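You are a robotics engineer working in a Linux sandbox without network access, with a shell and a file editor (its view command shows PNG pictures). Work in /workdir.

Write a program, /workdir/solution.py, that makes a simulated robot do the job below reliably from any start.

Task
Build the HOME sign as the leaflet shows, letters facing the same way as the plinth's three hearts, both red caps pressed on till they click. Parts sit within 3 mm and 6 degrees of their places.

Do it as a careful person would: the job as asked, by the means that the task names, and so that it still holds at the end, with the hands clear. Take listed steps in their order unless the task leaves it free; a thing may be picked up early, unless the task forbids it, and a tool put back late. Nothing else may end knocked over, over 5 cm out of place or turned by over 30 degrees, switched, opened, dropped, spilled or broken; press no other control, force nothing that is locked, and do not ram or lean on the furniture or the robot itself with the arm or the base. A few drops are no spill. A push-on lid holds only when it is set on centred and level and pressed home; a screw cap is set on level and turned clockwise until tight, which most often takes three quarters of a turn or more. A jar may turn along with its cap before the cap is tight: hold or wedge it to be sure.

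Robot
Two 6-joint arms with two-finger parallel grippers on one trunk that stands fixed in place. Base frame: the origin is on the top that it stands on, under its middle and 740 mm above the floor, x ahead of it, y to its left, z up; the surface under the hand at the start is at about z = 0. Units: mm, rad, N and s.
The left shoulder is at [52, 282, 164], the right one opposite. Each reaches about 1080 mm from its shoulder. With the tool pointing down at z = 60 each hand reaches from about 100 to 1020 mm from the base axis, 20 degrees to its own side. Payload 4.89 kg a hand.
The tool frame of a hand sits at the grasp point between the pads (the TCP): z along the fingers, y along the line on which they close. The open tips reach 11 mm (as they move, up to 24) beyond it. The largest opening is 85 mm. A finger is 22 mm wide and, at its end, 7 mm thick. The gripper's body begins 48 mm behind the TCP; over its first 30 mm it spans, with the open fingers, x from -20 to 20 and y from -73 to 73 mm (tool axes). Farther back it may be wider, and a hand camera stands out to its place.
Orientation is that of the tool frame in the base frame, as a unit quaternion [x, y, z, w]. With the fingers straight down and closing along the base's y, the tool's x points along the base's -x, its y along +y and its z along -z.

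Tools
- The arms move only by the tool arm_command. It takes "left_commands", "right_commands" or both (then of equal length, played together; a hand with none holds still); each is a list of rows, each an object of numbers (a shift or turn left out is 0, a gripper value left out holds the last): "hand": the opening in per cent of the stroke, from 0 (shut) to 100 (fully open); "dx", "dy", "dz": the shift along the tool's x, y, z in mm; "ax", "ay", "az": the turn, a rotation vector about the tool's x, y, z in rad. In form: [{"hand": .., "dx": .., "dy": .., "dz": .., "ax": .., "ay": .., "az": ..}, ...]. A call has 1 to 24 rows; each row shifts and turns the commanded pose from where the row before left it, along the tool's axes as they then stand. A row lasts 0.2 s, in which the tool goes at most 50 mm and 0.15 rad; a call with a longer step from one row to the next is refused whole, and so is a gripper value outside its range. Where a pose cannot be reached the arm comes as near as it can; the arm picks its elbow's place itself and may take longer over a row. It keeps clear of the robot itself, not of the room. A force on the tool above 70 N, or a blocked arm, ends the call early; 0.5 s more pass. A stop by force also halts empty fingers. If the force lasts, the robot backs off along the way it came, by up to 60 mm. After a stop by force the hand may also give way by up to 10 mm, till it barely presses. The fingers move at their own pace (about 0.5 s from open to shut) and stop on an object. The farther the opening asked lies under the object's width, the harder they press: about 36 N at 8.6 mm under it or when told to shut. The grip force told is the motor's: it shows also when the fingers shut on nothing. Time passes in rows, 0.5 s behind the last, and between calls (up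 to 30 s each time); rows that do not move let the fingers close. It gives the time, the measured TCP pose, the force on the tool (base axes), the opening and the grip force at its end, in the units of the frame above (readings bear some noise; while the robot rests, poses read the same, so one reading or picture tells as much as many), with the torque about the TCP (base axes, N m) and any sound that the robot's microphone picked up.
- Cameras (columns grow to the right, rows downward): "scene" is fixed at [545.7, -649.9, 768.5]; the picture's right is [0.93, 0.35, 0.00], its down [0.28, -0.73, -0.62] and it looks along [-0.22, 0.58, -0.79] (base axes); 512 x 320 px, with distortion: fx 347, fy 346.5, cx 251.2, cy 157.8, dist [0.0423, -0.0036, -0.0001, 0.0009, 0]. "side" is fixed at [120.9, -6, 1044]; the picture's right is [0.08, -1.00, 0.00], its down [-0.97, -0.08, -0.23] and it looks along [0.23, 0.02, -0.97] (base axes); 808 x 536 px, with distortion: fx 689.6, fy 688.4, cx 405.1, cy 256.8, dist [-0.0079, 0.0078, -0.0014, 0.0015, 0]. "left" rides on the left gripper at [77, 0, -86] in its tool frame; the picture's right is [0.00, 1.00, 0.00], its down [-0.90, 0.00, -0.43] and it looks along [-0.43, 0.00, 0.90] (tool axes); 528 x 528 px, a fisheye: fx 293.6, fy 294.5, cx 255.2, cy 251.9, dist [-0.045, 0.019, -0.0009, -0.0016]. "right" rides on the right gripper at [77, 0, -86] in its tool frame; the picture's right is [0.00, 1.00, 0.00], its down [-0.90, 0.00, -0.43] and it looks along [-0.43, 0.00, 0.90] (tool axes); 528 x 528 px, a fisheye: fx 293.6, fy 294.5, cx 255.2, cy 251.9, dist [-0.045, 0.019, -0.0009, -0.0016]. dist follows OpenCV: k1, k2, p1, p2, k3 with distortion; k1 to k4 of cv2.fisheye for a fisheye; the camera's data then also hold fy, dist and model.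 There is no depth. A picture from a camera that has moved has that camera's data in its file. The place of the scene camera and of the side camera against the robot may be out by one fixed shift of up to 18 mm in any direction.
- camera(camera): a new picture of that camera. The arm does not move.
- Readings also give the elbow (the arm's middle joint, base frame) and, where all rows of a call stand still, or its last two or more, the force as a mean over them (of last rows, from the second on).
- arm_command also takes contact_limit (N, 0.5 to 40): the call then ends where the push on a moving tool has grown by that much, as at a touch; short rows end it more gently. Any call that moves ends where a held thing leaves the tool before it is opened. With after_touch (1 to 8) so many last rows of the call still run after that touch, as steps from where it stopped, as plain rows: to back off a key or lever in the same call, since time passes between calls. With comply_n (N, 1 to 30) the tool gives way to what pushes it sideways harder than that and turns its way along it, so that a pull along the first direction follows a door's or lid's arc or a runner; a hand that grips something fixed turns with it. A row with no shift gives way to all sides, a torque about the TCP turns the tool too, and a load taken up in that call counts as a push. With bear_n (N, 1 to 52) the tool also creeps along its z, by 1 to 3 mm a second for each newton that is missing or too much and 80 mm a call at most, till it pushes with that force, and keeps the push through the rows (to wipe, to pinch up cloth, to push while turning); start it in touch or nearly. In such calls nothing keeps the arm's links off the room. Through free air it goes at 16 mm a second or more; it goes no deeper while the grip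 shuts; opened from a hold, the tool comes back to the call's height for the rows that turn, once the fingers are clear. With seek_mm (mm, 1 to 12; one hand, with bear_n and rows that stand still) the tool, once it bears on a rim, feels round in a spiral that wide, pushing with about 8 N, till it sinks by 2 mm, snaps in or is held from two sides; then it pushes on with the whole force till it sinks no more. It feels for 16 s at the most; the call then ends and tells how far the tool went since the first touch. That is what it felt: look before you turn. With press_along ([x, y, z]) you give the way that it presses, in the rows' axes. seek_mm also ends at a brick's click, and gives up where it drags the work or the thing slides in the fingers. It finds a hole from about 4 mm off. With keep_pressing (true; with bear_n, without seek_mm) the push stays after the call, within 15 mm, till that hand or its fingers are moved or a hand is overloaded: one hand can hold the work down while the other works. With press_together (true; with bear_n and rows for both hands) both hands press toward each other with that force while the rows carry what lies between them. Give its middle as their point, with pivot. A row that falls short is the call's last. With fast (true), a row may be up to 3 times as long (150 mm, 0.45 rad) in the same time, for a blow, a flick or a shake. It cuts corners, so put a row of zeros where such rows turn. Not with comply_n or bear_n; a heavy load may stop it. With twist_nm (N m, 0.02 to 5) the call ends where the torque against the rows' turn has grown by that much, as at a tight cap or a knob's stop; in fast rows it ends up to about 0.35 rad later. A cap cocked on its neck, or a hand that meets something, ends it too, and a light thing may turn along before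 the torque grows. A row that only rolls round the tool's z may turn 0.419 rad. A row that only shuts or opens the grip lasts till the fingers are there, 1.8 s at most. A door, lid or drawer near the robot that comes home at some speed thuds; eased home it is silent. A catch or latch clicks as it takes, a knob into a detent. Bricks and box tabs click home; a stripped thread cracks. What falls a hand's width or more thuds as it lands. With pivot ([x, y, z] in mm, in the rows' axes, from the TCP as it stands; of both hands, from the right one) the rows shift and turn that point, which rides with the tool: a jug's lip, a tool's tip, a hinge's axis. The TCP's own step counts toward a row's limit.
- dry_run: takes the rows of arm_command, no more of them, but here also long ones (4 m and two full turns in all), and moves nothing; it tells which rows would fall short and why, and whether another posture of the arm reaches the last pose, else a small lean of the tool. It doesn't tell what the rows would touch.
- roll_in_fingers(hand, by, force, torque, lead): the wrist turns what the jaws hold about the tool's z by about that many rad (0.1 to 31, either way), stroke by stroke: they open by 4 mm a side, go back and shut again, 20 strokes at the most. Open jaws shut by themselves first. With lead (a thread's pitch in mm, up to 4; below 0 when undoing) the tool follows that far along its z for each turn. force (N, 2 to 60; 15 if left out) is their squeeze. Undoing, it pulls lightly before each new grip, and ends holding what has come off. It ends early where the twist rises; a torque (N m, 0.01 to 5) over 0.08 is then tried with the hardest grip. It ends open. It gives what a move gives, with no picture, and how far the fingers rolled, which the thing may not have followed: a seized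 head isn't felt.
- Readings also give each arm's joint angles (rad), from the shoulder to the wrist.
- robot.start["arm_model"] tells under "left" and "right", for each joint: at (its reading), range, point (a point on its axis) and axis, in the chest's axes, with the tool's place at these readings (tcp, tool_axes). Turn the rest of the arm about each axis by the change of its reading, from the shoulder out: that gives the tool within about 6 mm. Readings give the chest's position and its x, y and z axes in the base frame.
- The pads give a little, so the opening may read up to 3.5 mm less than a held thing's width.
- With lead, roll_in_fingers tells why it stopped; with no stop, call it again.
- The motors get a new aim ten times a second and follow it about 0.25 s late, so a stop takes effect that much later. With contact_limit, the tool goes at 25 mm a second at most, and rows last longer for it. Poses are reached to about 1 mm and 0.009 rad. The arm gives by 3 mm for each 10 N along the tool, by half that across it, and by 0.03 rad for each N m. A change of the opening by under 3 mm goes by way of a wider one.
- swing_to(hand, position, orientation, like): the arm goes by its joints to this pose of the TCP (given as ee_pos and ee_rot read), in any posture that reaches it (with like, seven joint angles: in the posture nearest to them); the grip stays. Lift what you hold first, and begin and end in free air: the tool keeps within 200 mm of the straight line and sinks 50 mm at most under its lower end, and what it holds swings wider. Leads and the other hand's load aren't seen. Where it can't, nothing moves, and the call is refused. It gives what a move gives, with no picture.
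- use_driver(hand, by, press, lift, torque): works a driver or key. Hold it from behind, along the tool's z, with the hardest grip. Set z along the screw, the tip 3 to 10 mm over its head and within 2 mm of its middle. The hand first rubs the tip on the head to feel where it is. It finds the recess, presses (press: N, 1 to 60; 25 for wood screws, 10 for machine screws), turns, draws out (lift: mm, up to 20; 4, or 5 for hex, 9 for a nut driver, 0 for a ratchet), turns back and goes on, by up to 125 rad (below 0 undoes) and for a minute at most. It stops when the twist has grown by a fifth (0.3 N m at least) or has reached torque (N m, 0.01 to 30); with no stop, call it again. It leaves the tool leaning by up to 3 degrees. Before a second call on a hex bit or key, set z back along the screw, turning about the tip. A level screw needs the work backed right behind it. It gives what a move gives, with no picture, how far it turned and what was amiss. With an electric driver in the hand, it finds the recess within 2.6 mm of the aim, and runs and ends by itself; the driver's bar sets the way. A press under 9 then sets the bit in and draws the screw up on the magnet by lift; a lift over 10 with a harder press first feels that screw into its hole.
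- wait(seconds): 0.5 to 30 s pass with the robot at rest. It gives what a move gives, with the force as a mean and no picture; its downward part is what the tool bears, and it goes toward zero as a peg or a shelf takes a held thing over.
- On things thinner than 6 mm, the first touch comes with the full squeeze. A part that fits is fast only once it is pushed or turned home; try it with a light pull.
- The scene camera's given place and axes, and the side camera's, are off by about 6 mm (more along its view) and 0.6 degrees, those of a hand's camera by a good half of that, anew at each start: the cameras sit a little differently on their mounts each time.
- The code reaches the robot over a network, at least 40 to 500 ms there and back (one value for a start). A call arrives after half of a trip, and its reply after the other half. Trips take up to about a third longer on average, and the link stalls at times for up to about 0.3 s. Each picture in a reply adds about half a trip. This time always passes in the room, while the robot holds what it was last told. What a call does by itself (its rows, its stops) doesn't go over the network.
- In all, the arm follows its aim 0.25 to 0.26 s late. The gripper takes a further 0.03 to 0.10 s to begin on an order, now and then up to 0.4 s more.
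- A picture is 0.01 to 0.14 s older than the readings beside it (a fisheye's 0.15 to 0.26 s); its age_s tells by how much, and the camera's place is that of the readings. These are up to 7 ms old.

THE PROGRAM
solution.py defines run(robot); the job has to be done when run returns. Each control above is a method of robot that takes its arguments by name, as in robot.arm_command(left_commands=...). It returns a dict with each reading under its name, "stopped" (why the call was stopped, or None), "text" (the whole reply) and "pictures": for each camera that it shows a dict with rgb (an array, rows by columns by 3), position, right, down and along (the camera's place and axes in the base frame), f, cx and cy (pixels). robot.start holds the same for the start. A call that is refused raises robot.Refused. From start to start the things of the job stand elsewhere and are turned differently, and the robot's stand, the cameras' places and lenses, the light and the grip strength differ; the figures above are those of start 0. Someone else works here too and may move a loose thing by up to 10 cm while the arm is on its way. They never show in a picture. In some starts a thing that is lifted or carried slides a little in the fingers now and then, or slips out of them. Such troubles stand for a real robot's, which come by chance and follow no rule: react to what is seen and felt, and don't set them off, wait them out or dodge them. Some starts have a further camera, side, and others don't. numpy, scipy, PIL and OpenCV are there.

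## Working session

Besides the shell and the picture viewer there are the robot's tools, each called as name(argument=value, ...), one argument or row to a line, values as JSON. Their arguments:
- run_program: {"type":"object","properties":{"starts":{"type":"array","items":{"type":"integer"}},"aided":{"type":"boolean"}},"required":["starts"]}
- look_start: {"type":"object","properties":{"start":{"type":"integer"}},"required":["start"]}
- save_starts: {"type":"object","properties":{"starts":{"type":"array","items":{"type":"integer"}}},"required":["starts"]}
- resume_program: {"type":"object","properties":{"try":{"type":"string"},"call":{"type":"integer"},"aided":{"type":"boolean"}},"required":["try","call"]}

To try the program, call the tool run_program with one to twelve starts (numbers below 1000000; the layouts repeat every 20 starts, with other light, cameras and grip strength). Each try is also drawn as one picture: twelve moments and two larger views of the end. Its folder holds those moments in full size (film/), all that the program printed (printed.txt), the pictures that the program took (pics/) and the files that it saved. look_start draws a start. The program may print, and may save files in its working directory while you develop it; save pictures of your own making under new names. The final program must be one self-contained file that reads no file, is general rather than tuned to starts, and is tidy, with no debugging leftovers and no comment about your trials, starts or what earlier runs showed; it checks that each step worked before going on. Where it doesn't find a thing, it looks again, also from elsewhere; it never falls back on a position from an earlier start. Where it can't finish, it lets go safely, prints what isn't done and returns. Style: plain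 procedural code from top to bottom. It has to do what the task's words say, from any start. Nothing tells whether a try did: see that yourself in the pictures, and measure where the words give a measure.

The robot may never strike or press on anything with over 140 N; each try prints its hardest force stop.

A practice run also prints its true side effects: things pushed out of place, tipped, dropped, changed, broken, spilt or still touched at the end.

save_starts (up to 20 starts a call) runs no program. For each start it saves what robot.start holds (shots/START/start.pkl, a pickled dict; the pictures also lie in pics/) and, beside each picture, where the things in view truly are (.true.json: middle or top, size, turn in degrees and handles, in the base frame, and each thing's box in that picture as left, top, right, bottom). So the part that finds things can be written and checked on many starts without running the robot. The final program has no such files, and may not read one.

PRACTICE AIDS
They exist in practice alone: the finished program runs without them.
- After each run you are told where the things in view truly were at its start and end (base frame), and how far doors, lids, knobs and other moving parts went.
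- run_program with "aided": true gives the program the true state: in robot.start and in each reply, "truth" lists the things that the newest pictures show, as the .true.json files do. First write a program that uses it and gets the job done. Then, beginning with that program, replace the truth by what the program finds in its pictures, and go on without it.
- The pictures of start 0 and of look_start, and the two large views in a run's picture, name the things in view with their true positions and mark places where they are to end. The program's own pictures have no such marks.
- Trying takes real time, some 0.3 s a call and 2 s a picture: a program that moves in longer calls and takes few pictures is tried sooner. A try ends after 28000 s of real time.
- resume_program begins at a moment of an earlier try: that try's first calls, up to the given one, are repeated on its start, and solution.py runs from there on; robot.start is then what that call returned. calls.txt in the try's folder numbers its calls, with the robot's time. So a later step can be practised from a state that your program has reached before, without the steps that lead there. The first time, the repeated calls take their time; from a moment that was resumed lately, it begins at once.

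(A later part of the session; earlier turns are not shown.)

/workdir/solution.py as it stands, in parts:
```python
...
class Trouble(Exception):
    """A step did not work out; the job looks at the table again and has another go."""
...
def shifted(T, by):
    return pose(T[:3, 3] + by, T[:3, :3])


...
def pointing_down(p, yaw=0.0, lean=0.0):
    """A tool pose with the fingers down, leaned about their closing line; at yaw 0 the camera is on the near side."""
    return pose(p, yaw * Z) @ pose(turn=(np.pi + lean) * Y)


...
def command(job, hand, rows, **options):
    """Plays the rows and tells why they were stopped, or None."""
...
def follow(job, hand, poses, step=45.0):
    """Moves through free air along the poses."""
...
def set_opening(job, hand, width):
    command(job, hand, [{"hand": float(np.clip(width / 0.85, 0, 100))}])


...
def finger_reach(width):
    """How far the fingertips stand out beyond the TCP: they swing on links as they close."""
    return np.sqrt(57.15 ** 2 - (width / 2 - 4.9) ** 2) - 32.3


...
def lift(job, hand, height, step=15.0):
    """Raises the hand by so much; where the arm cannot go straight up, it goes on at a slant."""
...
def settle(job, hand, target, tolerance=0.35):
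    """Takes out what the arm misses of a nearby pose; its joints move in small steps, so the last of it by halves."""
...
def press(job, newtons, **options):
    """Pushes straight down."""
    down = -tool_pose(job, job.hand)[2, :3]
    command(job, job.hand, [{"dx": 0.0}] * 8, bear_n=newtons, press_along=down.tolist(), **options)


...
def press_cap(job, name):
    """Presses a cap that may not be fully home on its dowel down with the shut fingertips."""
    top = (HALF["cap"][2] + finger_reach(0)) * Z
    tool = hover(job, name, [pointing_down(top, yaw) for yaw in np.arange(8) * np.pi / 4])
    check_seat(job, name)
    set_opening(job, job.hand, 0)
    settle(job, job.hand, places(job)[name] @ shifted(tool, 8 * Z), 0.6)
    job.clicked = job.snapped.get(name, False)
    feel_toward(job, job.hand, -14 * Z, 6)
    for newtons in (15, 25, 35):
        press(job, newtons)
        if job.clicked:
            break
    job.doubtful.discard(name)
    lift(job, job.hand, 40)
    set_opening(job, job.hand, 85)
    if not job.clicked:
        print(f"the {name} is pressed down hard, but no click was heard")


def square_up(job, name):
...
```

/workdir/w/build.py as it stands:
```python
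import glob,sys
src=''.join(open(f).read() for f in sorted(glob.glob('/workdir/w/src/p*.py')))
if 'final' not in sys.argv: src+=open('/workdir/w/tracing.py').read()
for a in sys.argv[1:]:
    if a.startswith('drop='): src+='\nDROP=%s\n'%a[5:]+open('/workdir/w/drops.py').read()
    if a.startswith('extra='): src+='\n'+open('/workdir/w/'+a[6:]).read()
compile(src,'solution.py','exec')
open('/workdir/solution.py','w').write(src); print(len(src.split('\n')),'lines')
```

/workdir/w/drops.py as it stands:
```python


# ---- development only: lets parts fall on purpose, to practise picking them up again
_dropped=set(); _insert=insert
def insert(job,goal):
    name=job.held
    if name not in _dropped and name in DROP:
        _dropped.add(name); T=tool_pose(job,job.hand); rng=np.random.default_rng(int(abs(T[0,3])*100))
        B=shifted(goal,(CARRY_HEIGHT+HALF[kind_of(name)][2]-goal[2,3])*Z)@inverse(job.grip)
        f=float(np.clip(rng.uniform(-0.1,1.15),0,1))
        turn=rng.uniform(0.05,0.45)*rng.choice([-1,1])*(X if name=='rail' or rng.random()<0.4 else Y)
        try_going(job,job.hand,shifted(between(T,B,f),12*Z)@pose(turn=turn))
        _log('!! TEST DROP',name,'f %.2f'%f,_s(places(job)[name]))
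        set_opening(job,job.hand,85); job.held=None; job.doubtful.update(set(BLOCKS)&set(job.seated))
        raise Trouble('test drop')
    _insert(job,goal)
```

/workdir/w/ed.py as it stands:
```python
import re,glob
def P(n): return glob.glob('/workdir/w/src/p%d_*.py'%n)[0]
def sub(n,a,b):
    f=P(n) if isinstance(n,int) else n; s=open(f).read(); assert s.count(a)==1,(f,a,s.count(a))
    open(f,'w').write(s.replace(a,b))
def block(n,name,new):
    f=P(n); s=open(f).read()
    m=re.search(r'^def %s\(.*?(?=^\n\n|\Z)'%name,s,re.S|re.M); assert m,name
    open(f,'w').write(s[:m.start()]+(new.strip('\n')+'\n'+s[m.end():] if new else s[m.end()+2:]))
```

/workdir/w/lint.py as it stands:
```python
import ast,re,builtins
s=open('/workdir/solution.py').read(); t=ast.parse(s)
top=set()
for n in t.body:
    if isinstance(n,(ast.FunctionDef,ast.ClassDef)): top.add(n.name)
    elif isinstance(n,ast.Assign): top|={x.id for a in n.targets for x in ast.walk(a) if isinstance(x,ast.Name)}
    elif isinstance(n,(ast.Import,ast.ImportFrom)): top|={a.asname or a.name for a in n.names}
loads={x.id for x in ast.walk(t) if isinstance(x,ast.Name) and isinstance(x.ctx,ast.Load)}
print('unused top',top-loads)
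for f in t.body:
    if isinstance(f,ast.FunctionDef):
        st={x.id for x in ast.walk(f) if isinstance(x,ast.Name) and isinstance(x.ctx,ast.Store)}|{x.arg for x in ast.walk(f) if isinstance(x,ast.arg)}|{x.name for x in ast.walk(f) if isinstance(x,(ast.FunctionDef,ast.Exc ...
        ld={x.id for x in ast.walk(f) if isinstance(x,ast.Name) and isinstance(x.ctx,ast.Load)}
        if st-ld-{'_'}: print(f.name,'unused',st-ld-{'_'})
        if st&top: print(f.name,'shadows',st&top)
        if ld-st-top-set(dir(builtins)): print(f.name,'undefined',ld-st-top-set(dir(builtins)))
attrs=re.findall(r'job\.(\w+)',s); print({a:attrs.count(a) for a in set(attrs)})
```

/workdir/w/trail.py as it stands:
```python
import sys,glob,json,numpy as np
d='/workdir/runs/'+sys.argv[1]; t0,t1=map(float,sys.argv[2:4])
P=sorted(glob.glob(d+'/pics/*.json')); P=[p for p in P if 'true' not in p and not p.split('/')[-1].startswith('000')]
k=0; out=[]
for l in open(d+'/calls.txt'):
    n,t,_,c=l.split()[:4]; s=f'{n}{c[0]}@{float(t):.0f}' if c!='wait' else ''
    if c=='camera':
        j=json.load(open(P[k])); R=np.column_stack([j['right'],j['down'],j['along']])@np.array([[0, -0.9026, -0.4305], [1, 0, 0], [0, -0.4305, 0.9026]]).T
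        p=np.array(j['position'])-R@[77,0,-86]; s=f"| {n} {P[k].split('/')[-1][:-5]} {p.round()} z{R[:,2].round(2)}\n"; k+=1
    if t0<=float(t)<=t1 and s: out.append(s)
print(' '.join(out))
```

resume_program(
  try="034_start232",
  call=397,
)

```text
start 232: the program ran to its end; ended at 582 s after 4 calls; force stops 0; side effects: none; picture: runs/041_start232/film.png
truly, at the start (base frame, mm): sign plinth middle [191.0, -100.0, 50.0], turned 121.0 degrees; black letter block middle [372.0, 323.0, 27.0], turned 153.0 degrees; white letter block middle [377.0, 240.0, 27.0], turned 60.0 degrees; blue letter block middle [416.0, -10.0, 22.0], turned 145.0 degrees; purple letter block middle [299.0, 288.0, 27.0], turned -96.0 degrees; sign rail middle [310.0, -395.0, 19.0], turned -90.0 degrees; red dowel cap middle [361.0, -328.0, 15.0], turned 165.0 degrees; red dowel cap middle [357.0, -125.0, 10.0], turned -51.0 degrees; sign leaflet middle [588.0, -105.0, 133.0], turned -90.0 degrees; letter tray middle [298.0, 223.0, 8.0], turned -86.0 degrees; rail tray middle [300.0, -395.0, 8.0], turned -90.0 degrees
truly, at the end (base frame, mm): sign plinth middle [190.0, -100.0, 50.0], turned 120.0 degrees; black letter block middle [229.0, -167.0, 56.0], turned 121.0 degrees; white letter block middle [203.0, -123.0, 56.0], turned 120.0 degrees; blue letter block middle [177.0, -78.0, 56.0], turned 120.0 degrees; purple letter block middle [201.0, 210.0, 27.0], turned 0.0 degrees; sign rail middle [310.0, -395.0, 19.0], turned -90.0 degrees; red dowel cap middle [361.0, -328.0, 15.0], turned 165.0 degrees; red dowel cap middle [357.0, -125.0, 10.0], turned -51.0 degrees; letter tray middle [298.0, 223.0, 8.0], turned -86.0 degrees
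[[ -0.    -1.     0.   201.8 ]
 [ -0.62   0.    -0.78 251.1 ]
 [  0.78  -0.    -0.62 110.8 ]
 [  0.     0.     0.     1.  ]]
[194.9 220.8 191.4]
```

```bash
cd /workdir; python3 w/build.py final; cmp solution.py w/final_040.py; rm -rf w/src_040; cp -r w/src w/src_040; awk 'length>120' solution.py | wc -l
```

```text
1752 lines
0
```

run_program(
  starts=[242,243,244,245,246,247,248,249,250,251,252,253],
)

```text
start 242: the program ran to its end; ended at 575 s after 403 calls; force stops 0; side effects: none; picture: runs/042_start242/film.png
truly, at the start (base frame, mm): sign plinth middle [312.0, -212.0, 50.0], turned -91.0 degrees; black letter block middle [403.0, -152.0, 22.0], turned -92.0 degrees; white letter block middle [325.0, 40.0, 27.0], turned 118.0 degrees; blue letter block middle [469.0, -100.0, 22.0], turned 102.0 degrees; purple letter block middle [326.0, 172.0, 27.0], turned -53.0 degrees; sign rail middle [368.0, -564.0, 15.0], turned -48.0 degrees; red dowel cap middle [401.0, -267.0, 10.0], turned -127.0 degrees; red dowel cap middle [189.0, -174.0, 10.0], turned 36.0 degrees; sign leaflet middle [642.0, -256.0, 133.0], turned -90.0 degrees; letter tray middle [356.0, 112.0, 8.0], turned -88.0 degrees; rail tray middle [311.0, -535.0, 8.0], turned -95.0 degrees
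truly, at the end (base frame, mm): sign plinth middle [312.0, -212.0, 50.0], turned -91.0 degrees; black letter block middle [314.0, -134.0, 56.0], turned -90.0 degrees; white letter block middle [313.0, -185.0, 56.0], turned -91.0 degrees; blue letter block middle [312.0, -237.0, 56.0], turned -91.0 degrees; purple letter block middle [311.0, -290.0, 56.0], turned -91.0 degrees; sign rail middle [312.0, -212.0, 84.0], turned -91.0 degrees; red dowel cap middle [311.0, -290.0, 100.0], turned -114.0 degrees; red dowel cap middle [313.0, -134.0, 101.0], turned 23.0 degrees; sign leaflet middle [642.0, -256.0, 133.0], turned -90.0 degrees; letter tray middle [356.0, 112.0, 8.0], turned -88.0 degrees
the sign is built

start 243: the program ran to its end; ended at 717 s after 407 calls; force stops 0; side effects: none; picture: runs/042_start243/film.png
truly, at the start (base frame, mm): sign plinth middle [224.0, -92.0, 50.0], turned -4.0 degrees; black letter block middle [470.0, 63.0, 27.0], turned -71.0 degrees; white letter block middle [383.0, 244.0, 27.0], turned 27.0 degrees; blue letter block middle [402.0, 148.0, 27.0], turned 98.0 degrees; purple letter block middle [280.0, 84.0, 27.0], turned -73.0 degrees; sign rail middle [327.0, -370.0, 18.0], turned 162.0 degrees; red dowel cap middle [315.0, -198.0, 10.0], turned -85.0 degrees; red dowel cap middle [202.0, -519.0, 15.0], turned -133.0 degrees; sign leaflet middle [645.0, -125.0, 133.0], turned -90.0 degrees; letter tray middle [357.0, 167.0, 8.0], turned -90.0 degrees; rail tray middle [349.0, -426.0, 8.0], turned -95.0 degrees
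truly, at the end (base frame, mm): sign plinth middle [225.0, -92.0, 50.0], turned -4.0 degrees; black letter block middle [148.0, -86.0, 56.0], turned -4.0 degrees; white letter block middle [199.0, -90.0, 56.0], turned -4.0 degrees; blue letter block middle [251.0, -94.0, 56.0], turned -5.0 degrees; purple letter block middle [303.0, -98.0, 56.0], turned -5.0 degrees; sign rail middle [225.0, -92.0, 84.0], turned 176.0 degrees; red dowel cap middle [147.0, -86.0, 101.0], turned -95.0 degrees; red dowel cap middle [303.0, -98.0, 101.0], turned -135.0 degrees; sign leaflet middle [645.0, -125.0, 133.0], turned -90.0 degrees; rail tray middle [349.0, -426.0, 8.0], turned -95.0 degrees; letter tray middle [357.0, 167.0, 8.0], turned -90.0 degrees
the sign is built

start 244: the program ran to its end; ended at 616 s after 445 calls; force stops 0; side effects: none; picture: runs/042_start244/film.png
truly, at the start (base frame, mm): sign plinth middle [336.0, 3.0, 50.0], turned -77.0 degrees; black letter block middle [210.0, -21.0, 22.0], turned -90.0 degrees; white letter block middle [447.0, 214.0, 27.0], turned -116.0 degrees; blue letter block middle [241.0, 420.0, 27.0], turned 11.0 degrees; purple letter block middle [218.0, 348.0, 27.0], turned 88.0 degrees; sign rail middle [283.0, -310.0, 11.0], turned 90.0 degrees; red dowel cap middle [396.0, -287.0, 15.0], turned -117.0 degrees; red dowel cap middle [408.0, -349.0, 15.0], turned 8.0 degrees; sign leaflet middle [628.0, -111.0, 133.0], turned -86.0 degrees; letter tray middle [324.0, 321.0, 8.0], turned -92.0 degrees; rail tray middle [336.0, -293.0, 8.0], turned -92.0 degrees
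truly, at the end (base frame, mm): sign plinth middle [336.0, 3.0, 50.0], turned -77.0 degrees; black letter block middle [318.0, 79.0, 56.0], turned -76.0 degrees; white letter block middle [330.0, 28.0, 56.0], turned -77.0 degrees; blue letter block middle [342.0, -23.0, 56.0], turned -77.0 degrees; purple letter block middle [354.0, -73.0, 56.0], turned -77.0 degrees; sign rail middle [336.0, 3.0, 84.0], turned 103.0 degrees; red dowel cap middle [318.0, 78.0, 101.0], turned -1.0 degrees; red dowel cap middle [354.0, -73.0, 101.0], turned 13.0 degrees; rail tray middle [336.0, -293.0, 8.0], turned -92.0 degrees; sign leaflet middle [628.0, -111.0, 133.0], turned -86.0 degrees
the first cap did not go onto its dowel
the sign is built

start 245: the program ran to its end; ended at 595 s after 431 calls; force stops 0; side effects: none; picture: runs/042_start245/film.png
truly, at the start (base frame, mm): sign plinth middle [277.0, -147.0, 50.0], turned 24.0 degrees; black letter block middle [316.0, 229.0, 27.0], turned -59.0 degrees; white letter block middle [253.0, 141.0, 27.0], turned 21.0 degrees; blue letter block middle [476.0, -159.0, 22.0], turned -125.0 degrees; purple letter block middle [256.0, 286.0, 27.0], turned 81.0 degrees; sign rail middle [425.0, -365.0, 15.0], turned 122.0 degrees; red dowel cap middle [219.0, -348.0, 15.0], turned -174.0 degrees; red dowel cap middle [299.0, -379.0, 15.0], turned 174.0 degrees; sign leaflet middle [638.0, -105.0, 133.0], turned -90.0 degrees; letter tray middle [339.0, 209.0, 8.0], turned -103.0 degrees; rail tray middle [350.0, -395.0, 8.0], turned -90.0 degrees
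truly, at the end (base frame, mm): sign plinth middle [278.0, -147.0, 50.0], turned 24.0 degrees; black letter block middle [206.0, -178.0, 56.0], turned 24.0 degrees; white letter block middle [254.0, -157.0, 56.0], turned 24.0 degrees; blue letter block middle [301.0, -137.0, 56.0], turned 24.0 degrees; purple letter block middle [348.0, -116.0, 56.0], turned 24.0 degrees; sign rail middle [278.0, -147.0, 84.0], turned 24.0 degrees; red dowel cap middle [349.0, -116.0, 100.0], turned -177.0 degrees; red dowel cap middle [206.0, -179.0, 101.0], turned -179.0 degrees; letter tray middle [339.0, 209.0, 8.0], turned -103.0 degrees; sign leaflet middle [638.0, -105.0, 133.0], turned -90.0 degrees
the sign is built

start 246: the program ran to its end; ended at 668 s after 482 calls; force stops 0; side effects: none; picture: runs/042_start246/film.png
truly, at the start (base frame, mm): sign plinth middle [246.0, -52.0, 50.0], turned 8.0 degrees; black letter block middle [402.0, 340.0, 27.0], turned -167.0 degrees; white letter block middle [190.0, 81.0, 22.0], turned -142.0 degrees; blue letter block middle [237.0, 287.0, 27.0], turned -44.0 degrees; purple letter block middle [323.0, 375.0, 27.0], turned -38.0 degrees; sign rail middle [315.0, -388.0, 11.0], turned -179.0 degrees; red dowel cap middle [283.0, -305.0, 15.0], turned -178.0 degrees; red dowel cap middle [500.0, -126.0, 10.0], turned -96.0 degrees; sign leaflet middle [638.0, -5.0, 133.0], turned -90.0 degrees; letter tray middle [360.0, 278.0, 8.0], turned -92.0 degrees; rail tray middle [331.0, -319.0, 8.0], turned -86.0 degrees
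truly, at the end (base frame, mm): sign plinth middle [246.0, -52.0, 50.0], turned 7.0 degrees; black letter block middle [168.0, -62.0, 56.0], turned 7.0 degrees; white letter block middle [219.0, -55.0, 56.0], turned 7.0 degrees; blue letter block middle [272.0, -49.0, 56.0], turned 7.0 degrees; purple letter block middle [323.0, -42.0, 56.0], turned 8.0 degrees; sign rail middle [245.0, -52.0, 84.0], turned -172.0 degrees; red dowel cap middle [168.0, -62.0, 101.0], turned 178.0 degrees; red dowel cap middle [323.0, -42.0, 101.0], turned -101.0 degrees; rail tray middle [331.0, -319.0, 8.0], turned -86.0 degrees; sign leaflet middle [638.0, -5.0, 133.0], turned -90.0 degrees
the sign is built

start 247: the program ran to its end; ended at 610 s after 424 calls; force stops 0; side effects: none; picture: runs/042_start247/film.png
truly, at the start (base frame, mm): sign plinth middle [368.0, -110.0, 50.0], turned -12.0 degrees; black letter block middle [318.0, 147.0, 27.0], turned 155.0 degrees; white letter block middle [352.0, 316.0, 27.0], turned 139.0 degrees; blue letter block middle [255.0, 5.0, 22.0], turned -49.0 degrees; purple letter block middle [257.0, 294.0, 27.0], turned 41.0 degrees; sign rail middle [315.0, -457.0, 16.0], turned 15.0 degrees; red dowel cap middle [230.0, -310.0, 15.0], turned -88.0 degrees; red dowel cap middle [208.0, -355.0, 15.0], turned -130.0 degrees; sign leaflet middle [644.0, -44.0, 133.0], turned -90.0 degrees; letter tray middle [344.0, 224.0, 8.0], turned -81.0 degrees; rail tray middle [352.0, -385.0, 8.0], turned -89.0 degrees
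truly, at the end (base frame, mm): sign plinth middle [369.0, -110.0, 50.0], turned -12.0 degrees; black letter block middle [292.0, -93.0, 56.0], turned -12.0 degrees; white letter block middle [342.0, -105.0, 56.0], turned -12.0 degrees; blue letter block middle [393.0, -116.0, 56.0], turned -12.0 degrees; purple letter block middle [445.0, -126.0, 56.0], turned -12.0 degrees; sign rail middle [368.0, -110.0, 84.0], turned -12.0 degrees; red dowel cap middle [445.0, -126.0, 101.0], turned -101.0 degrees; red dowel cap middle [292.0, -94.0, 101.0], turned -124.0 degrees; rail tray middle [352.0, -385.0, 8.0], turned -89.0 degrees; sign leaflet middle [644.0, -44.0, 133.0], turned -90.0 degrees
the sign is built

start 248: the program ran to its end; ended at 654 s after 398 calls; force stops 0; side effects: none; picture: runs/042_start248/film.png
truly, at the start (base frame, mm): sign plinth middle [386.0, 40.0, 50.0], turned 3.0 degrees; black letter block middle [159.0, 113.0, 22.0], turned 160.0 degrees; white letter block middle [252.0, 258.0, 27.0], turned 59.0 degrees; blue letter block middle [394.0, 276.0, 27.0], turned 0.0 degrees; purple letter block middle [290.0, 366.0, 27.0], turned -55.0 degrees; sign rail middle [324.0, -93.0, 6.0], turned -18.0 degrees; red dowel cap middle [256.0, -385.0, 15.0], turned 93.0 degrees; red dowel cap middle [490.0, -209.0, 15.0], turned -14.0 degrees; sign leaflet middle [647.0, 12.0, 133.0], turned -90.0 degrees; rail tray middle [365.0, -298.0, 8.0], turned -90.0 degrees; letter tray middle [329.0, 269.0, 8.0], turned -93.0 degrees
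truly, at the end (base frame, mm): sign plinth middle [386.0, 39.0, 50.0], turned 3.0 degrees; black letter block middle [307.0, 36.0, 56.0], turned 3.0 degrees; white letter block middle [360.0, 38.0, 56.0], turned 3.0 degrees; blue letter block middle [412.0, 40.0, 56.0], turned 3.0 degrees; purple letter block middle [463.0, 43.0, 56.0], turned 3.0 degrees; sign rail middle [385.0, 40.0, 84.0], turned 3.0 degrees; red dowel cap middle [308.0, 36.0, 101.0], turned 86.0 degrees; red dowel cap middle [464.0, 43.0, 101.0], turned -12.0 degrees; rail tray middle [365.0, -298.0, 8.0], turned -90.0 degrees; sign leaflet middle [647.0, 12.0, 133.0], turned -90.0 degrees
the sign is built

start 249: the program ran to its end; ended at 654 s after 445 calls; force stops 0; side effects: none; picture: runs/042_start249/film.png
truly, at the start (base frame, mm): sign plinth middle [191.0, -182.0, 50.0], turned 163.0 degrees; black letter block middle [170.0, 178.0, 27.0], turned 44.0 degrees; white letter block middle [397.0, -21.0, 22.0], turned -93.0 degrees; blue letter block middle [360.0, 141.0, 27.0], turned 89.0 degrees; purple letter block middle [267.0, 285.0, 27.0], turned -129.0 degrees; sign rail middle [338.0, -486.0, 19.0], turned -105.0 degrees; red dowel cap middle [261.0, -36.0, 10.0], turned 31.0 degrees; red dowel cap middle [420.0, -251.0, 10.0], turned -161.0 degrees; sign leaflet middle [569.0, -238.0, 133.0], turned -90.0 degrees; rail tray middle [294.0, -481.0, 8.0], turned -90.0 degrees
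truly, at the end (base frame, mm): sign plinth middle [191.0, -181.0, 50.0], turned 163.0 degrees; black letter block middle [265.0, -204.0, 56.0], turned 163.0 degrees; white letter block middle [216.0, -189.0, 56.0], turned 163.0 degrees; blue letter block middle [167.0, -174.0, 56.0], turned 163.0 degrees; purple letter block middle [116.0, -158.0, 56.0], turned 163.0 degrees; sign rail middle [191.0, -182.0, 84.0], turned -17.0 degrees; red dowel cap middle [266.0, -204.0, 101.0], turned 22.0 degrees; red dowel cap middle [116.0, -159.0, 101.0], turned -175.0 degrees; letter tray middle [262.0, 182.0, 8.0], turned -98.0 degrees
the sign is built

start 250: the program ran to its end; ended at 647 s after 456 calls; force stops 0; side effects: none; picture: runs/042_start250/film.png
truly, at the start (base frame, mm): sign plinth middle [214.0, -90.0, 50.0], turned 50.0 degrees; black letter block middle [398.0, 4.0, 22.0], turned -126.0 degrees; white letter block middle [330.0, 243.0, 27.0], turned -63.0 degrees; blue letter block middle [406.0, -161.0, 22.0], turned -93.0 degrees; purple letter block middle [222.0, 126.0, 27.0], turned -177.0 degrees; sign rail middle [333.0, -356.0, 17.0], turned -151.0 degrees; red dowel cap middle [280.0, -460.0, 15.0], turned 94.0 degrees; red dowel cap middle [208.0, -425.0, 15.0], turned -110.0 degrees; sign leaflet middle [589.0, -82.0, 133.0], turned -90.0 degrees; rail tray middle [311.0, -381.0, 8.0], turned -88.0 degrees; letter tray middle [303.0, 222.0, 8.0], turned -94.0 degrees
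truly, at the end (base frame, mm): sign plinth middle [214.0, -90.0, 50.0], turned 50.0 degrees; black letter block middle [165.0, -150.0, 56.0], turned 50.0 degrees; white letter block middle [198.0, -110.0, 56.0], turned 50.0 degrees; blue letter block middle [231.0, -69.0, 56.0], turned 50.0 degrees; purple letter block middle [265.0, -31.0, 56.0], turned 50.0 degrees; sign rail middle [215.0, -90.0, 84.0], turned 50.0 degrees; red dowel cap middle [264.0, -30.0, 102.0], turned 96.0 degrees; red dowel cap middle [165.0, -150.0, 101.0], turned -118.0 degrees; letter tray middle [303.0, 222.0, 8.0], turned -94.0 degrees; sign leaflet middle [589.0, -82.0, 133.0], turned -90.0 degrees
the first cap is pressed down hard, but no click was heard
the sign is built

start 251: the program ran to its end; ended at 783 s after 520 calls; force stops 0; side effects: none; picture: runs/042_start251/film.png
truly, at the start (base frame, mm): sign plinth middle [145.0, -220.0, 50.0], turned 141.0 degrees; black letter block middle [436.0, 159.0, 27.0], turned 90.0 degrees; white letter block middle [452.0, 6.0, 27.0], turned -173.0 degrees; blue letter block middle [435.0, -125.0, 22.0], turned 156.0 degrees; purple letter block middle [222.0, 49.0, 27.0], turned 155.0 degrees; sign rail middle [342.0, -484.0, 19.0], turned 160.0 degrees; red dowel cap middle [341.0, -324.0, 10.0], turned 1.0 degrees; red dowel cap middle [445.0, -206.0, 10.0], turned 43.0 degrees; sign leaflet middle [643.0, -171.0, 133.0], turned -91.0 degrees; rail tray middle [318.0, -547.0, 8.0], turned -73.0 degrees; letter tray middle [337.0, 99.0, 8.0], turned -99.0 degrees
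truly, at the end (base frame, mm): sign plinth middle [191.0, -244.0, 50.0], turned 141.0 degrees; black letter block middle [252.0, -293.0, 56.0], turned 141.0 degrees; white letter block middle [212.0, -260.0, 56.0], turned 141.0 degrees; blue letter block middle [171.0, -228.0, 56.0], turned 141.0 degrees; purple letter block middle [131.0, -196.0, 56.0], turned 141.0 degrees; sign rail middle [191.0, -244.0, 84.0], turned 141.0 degrees; red dowel cap middle [252.0, -293.0, 101.0], turned 1.0 degrees; red dowel cap middle [130.0, -195.0, 101.0], turned 93.0 degrees; letter tray middle [337.0, 99.0, 8.0], turned -99.0 degrees
the right hand did not arrive: stopped in row 16 (right hand): the held thing left the tool; the commanded pose is now the measured one
the sign is built

start 252: the program ran to its end; ended at 658 s after 438 calls; force stops 0; side effects: none; picture: runs/042_start252/film.png
truly, at the start (base frame, mm): sign plinth middle [191.0, -100.0, 50.0], turned 121.0 degrees; black letter block middle [372.0, 323.0, 27.0], turned 153.0 degrees; white letter block middle [377.0, 240.0, 27.0], turned 60.0 degrees; blue letter block middle [416.0, -10.0, 22.0], turned 145.0 degrees; purple letter block middle [299.0, 288.0, 27.0], turned -96.0 degrees; sign rail middle [310.0, -395.0, 19.0], turned -90.0 degrees; red dowel cap middle [361.0, -328.0, 15.0], turned 165.0 degrees; red dowel cap middle [357.0, -125.0, 10.0], turned -51.0 degrees; sign leaflet middle [588.0, -105.0, 133.0], turned -90.0 degrees; letter tray middle [298.0, 223.0, 8.0], turned -86.0 degrees; rail tray middle [300.0, -395.0, 8.0], turned -90.0 degrees
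truly, at the end (base frame, mm): sign plinth middle [191.0, -101.0, 50.0], turned 121.0 degrees; black letter block middle [230.0, -168.0, 56.0], turned 121.0 degrees; white letter block middle [204.0, -123.0, 56.0], turned 121.0 degrees; blue letter block middle [178.0, -78.0, 56.0], turned 121.0 degrees; purple letter block middle [150.0, -34.0, 56.0], turned 121.0 degrees; sign rail middle [190.0, -101.0, 84.0], turned -59.0 degrees; red dowel cap middle [230.0, -168.0, 101.0], turned 174.0 degrees; red dowel cap middle [151.0, -34.0, 101.0], turned -52.0 degrees; sign leaflet middle [588.0, -105.0, 133.0], turned -90.0 degrees; rail tray middle [300.0, -395.0, 8.0], turned -90.0 degrees
the sign is built

start 253: the program ran to its end; ended at 634 s after 419 calls; force stops 0; side effects: none; picture: runs/042_start253/film.png
truly, at the start (base frame, mm): sign plinth middle [376.0, -133.0, 50.0], turned 153.0 degrees; black letter block middle [455.0, 245.0, 27.0], turned 174.0 degrees; white letter block middle [383.0, 226.0, 27.0], turned 90.0 degrees; blue letter block middle [257.0, 112.0, 27.0], turned -19.0 degrees; purple letter block middle [286.0, 224.0, 27.0], turned 169.0 degrees; sign rail middle [411.0, -365.0, 18.0], turned -143.0 degrees; red dowel cap middle [209.0, -134.0, 10.0], turned 136.0 degrees; red dowel cap middle [179.0, -399.0, 10.0], turned 7.0 degrees; sign leaflet middle [638.0, -105.0, 133.0], turned -90.0 degrees; letter tray middle [339.0, 235.0, 8.0], turned -78.0 degrees; rail tray middle [359.0, -393.0, 8.0], turned -92.0 degrees
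truly, at the end (base frame, mm): sign plinth middle [376.0, -133.0, 50.0], turned 153.0 degrees; black letter block middle [445.0, -168.0, 56.0], turned 153.0 degrees; white letter block middle [400.0, -145.0, 56.0], turned 153.0 degrees; blue letter block middle [353.0, -122.0, 56.0], turned 153.0 degrees; purple letter block middle [307.0, -98.0, 56.0], turned 153.0 degrees; sign rail middle [376.0, -133.0, 84.0], turned 153.0 degrees; red dowel cap middle [307.0, -98.0, 100.0], turned 134.0 degrees; red dowel cap middle [446.0, -168.0, 101.0], turned 16.0 degrees; sign leaflet middle [638.0, -105.0, 133.0], turned -90.0 degrees; rail tray middle [359.0, -393.0, 8.0], turned -92.0 degrees
the sign is built
```

```bash
cd /workdir; python3 w/trail.py 042_start250 455 650; cat > w/pull_test.py <<'EOF'

def say(job, tag):
    r = job.reading
    print(tag, np.round(r["right_ee_pos"], 1), np.round(r["right_contact_force"], 1), round(r["right_grip_width"], 1), r["text"].partition("heard:")[2].partition("\n")[0], (r["stopped"] or "")[:60])

def run(robot):
    job = SimpleNamespace(robot=robot, reading=robot.wait(seconds=0.5), hand="right", clicked=False, held=None, doubtful=set())
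    print(job.reading["left_ee_pos"], job.reading["right_ee_pos"])
    for x, y, z in SPOTS:
        yaw = np.radians(YAW)
        over = pointing_down((x, y, 200), yaw)
        follow(job, "right", [over])
        set_opening(job, "right", 40)
        tool = pointing_down((x, y, z + finger_reach(22) - 7), yaw)
        follow(job, "right", [shifted(tool, 25 * Z)])
        settle(job, "right", shifted(tool, 25 * Z))
        settle(job, "right", tool)
        set_opening(job, "right", 0)
        for k in range(8):
            say(job, k)
            if "pop" in job.reading["text"]: break
            command(job, "right", [{"dz": -0.5}] + [{"dx": 0.0}] * 4)
        for n in (5, 11, 15):
            press(job, n); say(job, f"press {n}")
        set_opening(job, "right", 40); say(job, "open")
        command(job, "right", [{"dz": -10}] * 6)
EOF
cat w/final_040.py > solution.py; echo "SPOTS=[(264.3,-30,102)]; YAW=50" >> solution.py; cat w/pull_test.py >> solution.py
```

```text
323a@457 324a@458 325a@459 326a@460 327a@462 328a@462 329a@463 330a@464 331a@467 332d@467 333d@467 334a@470 | 336 378_left [ 170. -151.  163.] z[-0.27  0.05 -0.96]
 337a@473 338a@474 339a@475 340a@476 | 342 385_left [ 170. -151.  130.] z[-0.27  0.05 -0.96]
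 343a@479 344a@481 345a@483 346a@485 347a@486 | 349 392_left [ 178. -152.  143.] z[-0.27  0.04 -0.96]
 350d@487 351a@490 | 353 396_left [ 164. -149.  203.] z[-0.  0. -1.]
 354a@492 355a@496 356a@497 357a@498 358a@500 359a@502 360a@503 361d@504 362a@508 363a@511 364a@514 365d@514 366a@518 | 368 412_right [ 286. -472.   64.] z[-0.  0. -1.]
 369d@520 370a@525 371a@529 | 373 418_right [ 286. -453.   62.] z[-0. -0. -1.]
 374d@531 375a@532 376d@532 377a@535 | 379 424_right [ 287. -459.   83.] z[-0.14 -0.01 -0.99]
 380a@538 381a@540 382a@541 383a@542 384a@543 385a@546 386d@546 387d@546 388a@551 389a@557 390a@558 | 392 438_right [266. -30. 165.] z[-0.13 -0.01 -0.99]
 393a@561 394a@562 395a@563 396a@564 | 398 444_right [266. -30. 131.] z[-0.14 -0.01 -0.99]
 399a@567 400a@568 401a@570 402a@571 | 404 450_right [270. -29. 153.] z[-0.14 -0.01 -0.99]
 405d@572 406a@578 407a@579 408a@582 409a@584 410d@584 411a@587 | 413 460_left [ 159. -148.  146.] z[ 0.  0. -1.]
 414d@589 415a@590 | 417 464_left [ 199. -111.  146.] z[ 0.  0. -1.]
 418d@592 419a@593 | 421 468_left [232. -68. 149.] z[-0.  0. -1.]
 422d@594 423a@596 | 425 472_left [265. -29. 146.] z[-0.  0. -1.]
 426d@598 427a@603 428a@604 | 430 477_left [ 163. -150.  201.] z[ 0. -0. -1.]
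 431a@607 432a@610 433a@611 434a@614 435a@616 436a@618 437a@620 438a@621 439a@622 440d@623 441a@624 | 443 491_left [264. -29. 202.] z[ 0. -0. -1.]
 444a@627 445a@630 446a@631 447a@632 448a@633 449a@634 450a@635 451a@636 452a@639 453a@640 454a@642 455d@642 456a@647
```

resume_program(
  try="042_start250",
  call=456,
)

```text
start 250: the program ran to its end; ended at 676 s after 17 calls; force stops 0; side effects: none; picture: runs/043_start250/film.png
truly, at the start (base frame, mm): sign plinth middle [214.0, -90.0, 50.0], turned 50.0 degrees; black letter block middle [398.0, 4.0, 22.0], turned -126.0 degrees; white letter block middle [330.0, 243.0, 27.0], turned -63.0 degrees; blue letter block middle [406.0, -161.0, 22.0], turned -93.0 degrees; purple letter block middle [222.0, 126.0, 27.0], turned -177.0 degrees; sign rail middle [333.0, -356.0, 17.0], turned -151.0 degrees; red dowel cap middle [280.0, -460.0, 15.0], turned 94.0 degrees; red dowel cap middle [208.0, -425.0, 15.0], turned -110.0 degrees; sign leaflet middle [589.0, -82.0, 133.0], turned -90.0 degrees; rail tray middle [311.0, -381.0, 8.0], turned -88.0 degrees; letter tray middle [303.0, 222.0, 8.0], turned -94.0 degrees
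truly, at the end (base frame, mm): sign plinth middle [214.0, -90.0, 50.0], turned 50.0 degrees; black letter block middle [165.0, -150.0, 56.0], turned 50.0 degrees; white letter block middle [198.0, -110.0, 56.0], turned 50.0 degrees; blue letter block middle [231.0, -69.0, 56.0], turned 50.0 degrees; purple letter block middle [264.0, -30.0, 56.0], turned 50.0 degrees; sign rail middle [214.0, -90.0, 84.0], turned 50.0 degrees; red dowel cap middle [264.0, -30.0, 100.0], turned 87.0 degrees; red dowel cap middle [165.0, -150.0, 101.0], turned -118.0 degrees; letter tray middle [303.0, 222.0, 8.0], turned -94.0 degrees; sign leaflet middle [589.0, -82.0, 133.0], turned -90.0 degrees; rail tray middle [311.0, -381.0, 8.0], turned -88.0 degrees
[345.1, 149.6, 301.1] [272.7, -170.4, 613.8]
0 [264.2 -30.  119.5] [ 0.8 -0.1  0.9] 21.7  
1 [264.2 -30.  119.5] [ 0.8 -1.2  1. ] 21.7  
2 [264.2 -29.8 119.6] [-0.7 -2.7  1.2] 21.7  
3 [264.2 -29.8 119.6] [-0.2  0.2 -2.4] 21.7  
4 [264.2 -29.8 119.6] [-0.5 -0.6 -2.7] 21.7  
5 [264.2 -29.8 121.4] [0.5 0.1 0.1] 21.7  pop 
press 5 [264.5 -29.6 119.3] [-0.6  0.1  5.3] 21.7  
press 11 [264.3 -29.8 118.4] [-2.1 -2.6  9.3] 21.7  snap 
press 15 [264.5 -29.5 116.3] [-2.6 -0.2 14.2] 21.1  
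open [264.5 -29.5 116. ] [0.2 0.2 0.1] 40.4
```

```bash
cd /workdir; cat w/final_040.py > solution.py; echo "SPOTS=[(164.7,-150,101)]; YAW=50" >> solution.py; sed 's/"right"/"left"/g; s/right_/left_/g' w/pull_test.py >> solution.py
```

```text
(no output)
```

resume_program(
  try="042_start250",
  call=456,
)

```text
start 250: the program ran to its end; ended at 678 s after 20 calls; force stops 0; side effects: none; picture: runs/044_start250/film.png
truly, at the start (base frame, mm): sign plinth middle [214.0, -90.0, 50.0], turned 50.0 degrees; black letter block middle [398.0, 4.0, 22.0], turned -126.0 degrees; white letter block middle [330.0, 243.0, 27.0], turned -63.0 degrees; blue letter block middle [406.0, -161.0, 22.0], turned -93.0 degrees; purple letter block middle [222.0, 126.0, 27.0], turned -177.0 degrees; sign rail middle [333.0, -356.0, 17.0], turned -151.0 degrees; red dowel cap middle [280.0, -460.0, 15.0], turned 94.0 degrees; red dowel cap middle [208.0, -425.0, 15.0], turned -110.0 degrees; sign leaflet middle [589.0, -82.0, 133.0], turned -90.0 degrees; rail tray middle [311.0, -381.0, 8.0], turned -88.0 degrees; letter tray middle [303.0, 222.0, 8.0], turned -94.0 degrees
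truly, at the end (base frame, mm): sign plinth middle [215.0, -90.0, 50.0], turned 50.0 degrees; black letter block middle [165.0, -150.0, 56.0], turned 50.0 degrees; white letter block middle [198.0, -110.0, 56.0], turned 50.0 degrees; blue letter block middle [231.0, -70.0, 56.0], turned 50.0 degrees; purple letter block middle [264.0, -31.0, 56.0], turned 50.0 degrees; sign rail middle [215.0, -91.0, 84.0], turned 50.0 degrees; red dowel cap middle [264.0, -30.0, 102.0], turned 96.0 degrees; red dowel cap middle [165.0, -150.0, 100.0], turned -121.0 degrees; rail tray middle [311.0, -381.0, 8.0], turned -88.0 degrees; sign leaflet middle [589.0, -82.0, 133.0], turned -90.0 degrees; letter tray middle [303.0, 222.0, 8.0], turned -94.0 degrees
[345.1, 149.6, 301.1] [345.1, 149.6, 301.1]
0 [ 164.6 -150.3  118.8] [-0.3  0.6 -0.2] 21.8  
1 [ 164.6 -150.6  118.8] [0.5 3.1 0.8] 21.8  
2 [ 164.6 -150.6  119. ] [0.4 2.4 0. ] 21.8  
3 [ 164.5 -150.8  119. ] [ 0.7  1.9 -0.4] 21.8  
4 [ 164.6 -151.1  120.4] [1.2 0.4 0.4] 21.8  pop 
press 5 [ 164.7 -151.1  119.9] [0.5 1.2 4.7] 21.8  
press 11 [ 164.6 -151.   118.7] [-0.6  3.1  9.9] 21.8  snap 
press 15 [ 164.4 -151.1  117.9] [-1.3  3.7 14.2] 21.6  
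open [ 164.3 -150.9  117.5] [-0.4  0.6  0.2] 39.7
```

View /workdir/runs/042_start251/film.png

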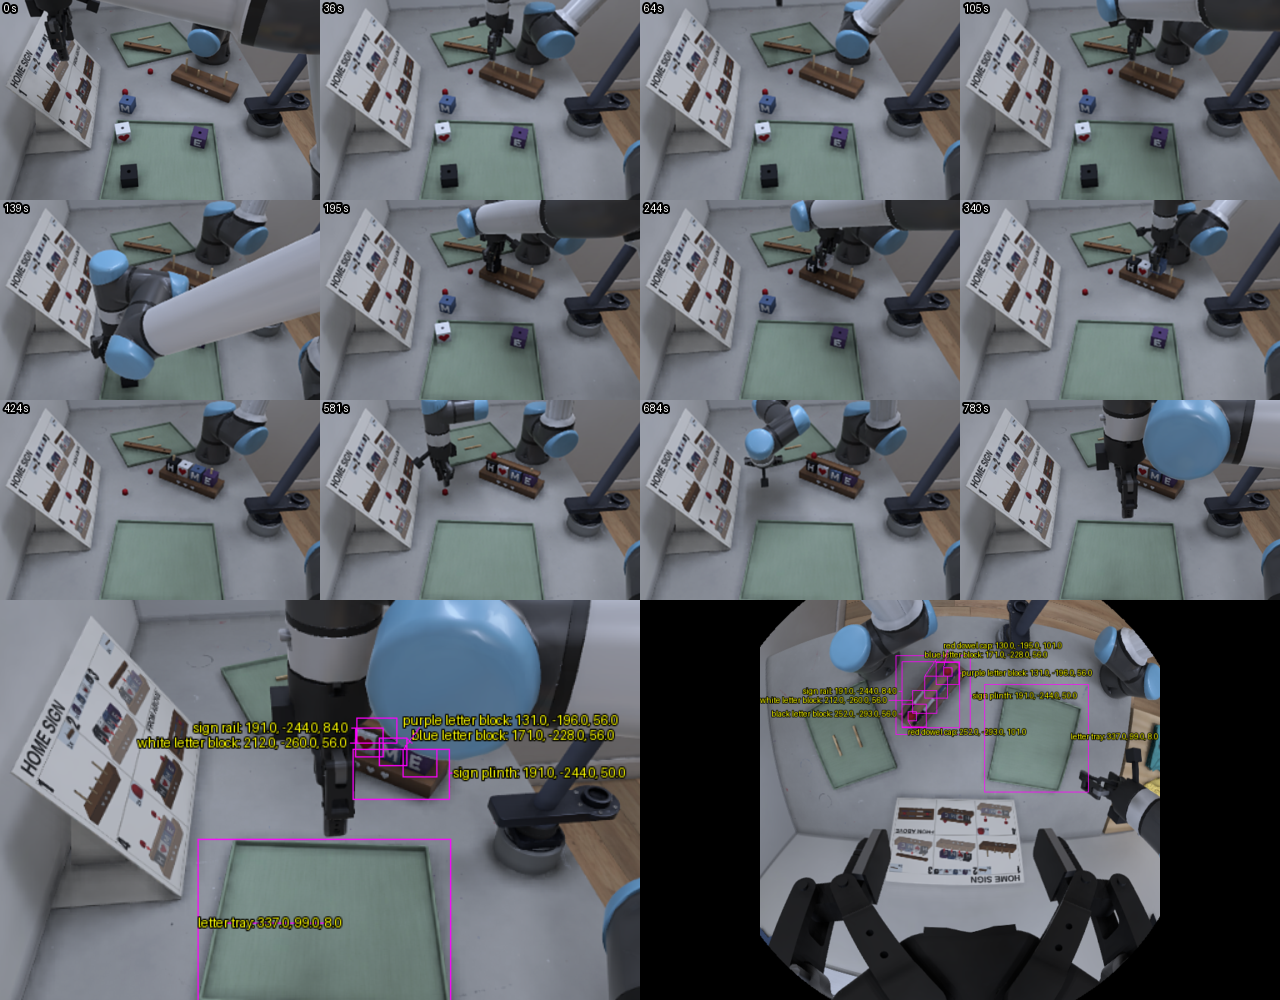

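```bash
cd /workdir/w; cat > e45.py <<'EOF'
from ed import *
sub(6,'''        if job.clicked:
            break
    job.doubtful.discard(name)
    lift(job, job.hand, 40)
    set_opening(job, job.hand, 85)
    if not job.clicked:
        print(f"the {name} is pressed down hard, but no click was heard")
''','''        if job.clicked:
            job.snapped[name] = True
            job.doubtful.discard(name)
            break
    lift(job, job.hand, 40)
    set_opening(job, job.hand, 85)
    if name in job.doubtful:
        raise Trouble(f"the {name} has not clicked home")
''')
EOF
python3 e45.py; cd ..; python3 w/build.py final; python3 w/lint.py | head -1; awk 'length>120' solution.py | wc -l; cp solution.py w/final_045.py; cp -r w/src w/src_045; sed -n '/^def press_cap/,/^def square_up/p' solution.py
```

```text
1753 lines
unused top {'run'}
0
def press_cap(job, name):
    """Presses a cap that may not be fully home on its dowel down with the shut fingertips."""
    top = (HALF["cap"][2] + finger_reach(0)) * Z
    tool = hover(job, name, [pointing_down(top, yaw) for yaw in np.arange(8) * np.pi / 4])
    check_seat(job, name)
    set_opening(job, job.hand, 0)
    settle(job, job.hand, places(job)[name] @ shifted(tool, 8 * Z), 0.6)
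    job.clicked = job.snapped.get(name, False)
    feel_toward(job, job.hand, -14 * Z, 6)
    for newtons in (15, 25, 35):
        press(job, newtons)
        if job.clicked:
            job.snapped[name] = True
            job.doubtful.discard(name)
            break
    lift(job, job.hand, 40)
    set_opening(job, job.hand, 85)
    if name in job.doubtful:
        raise Trouble(f"the {name} has not clicked home")


def square_up(job, name):
```

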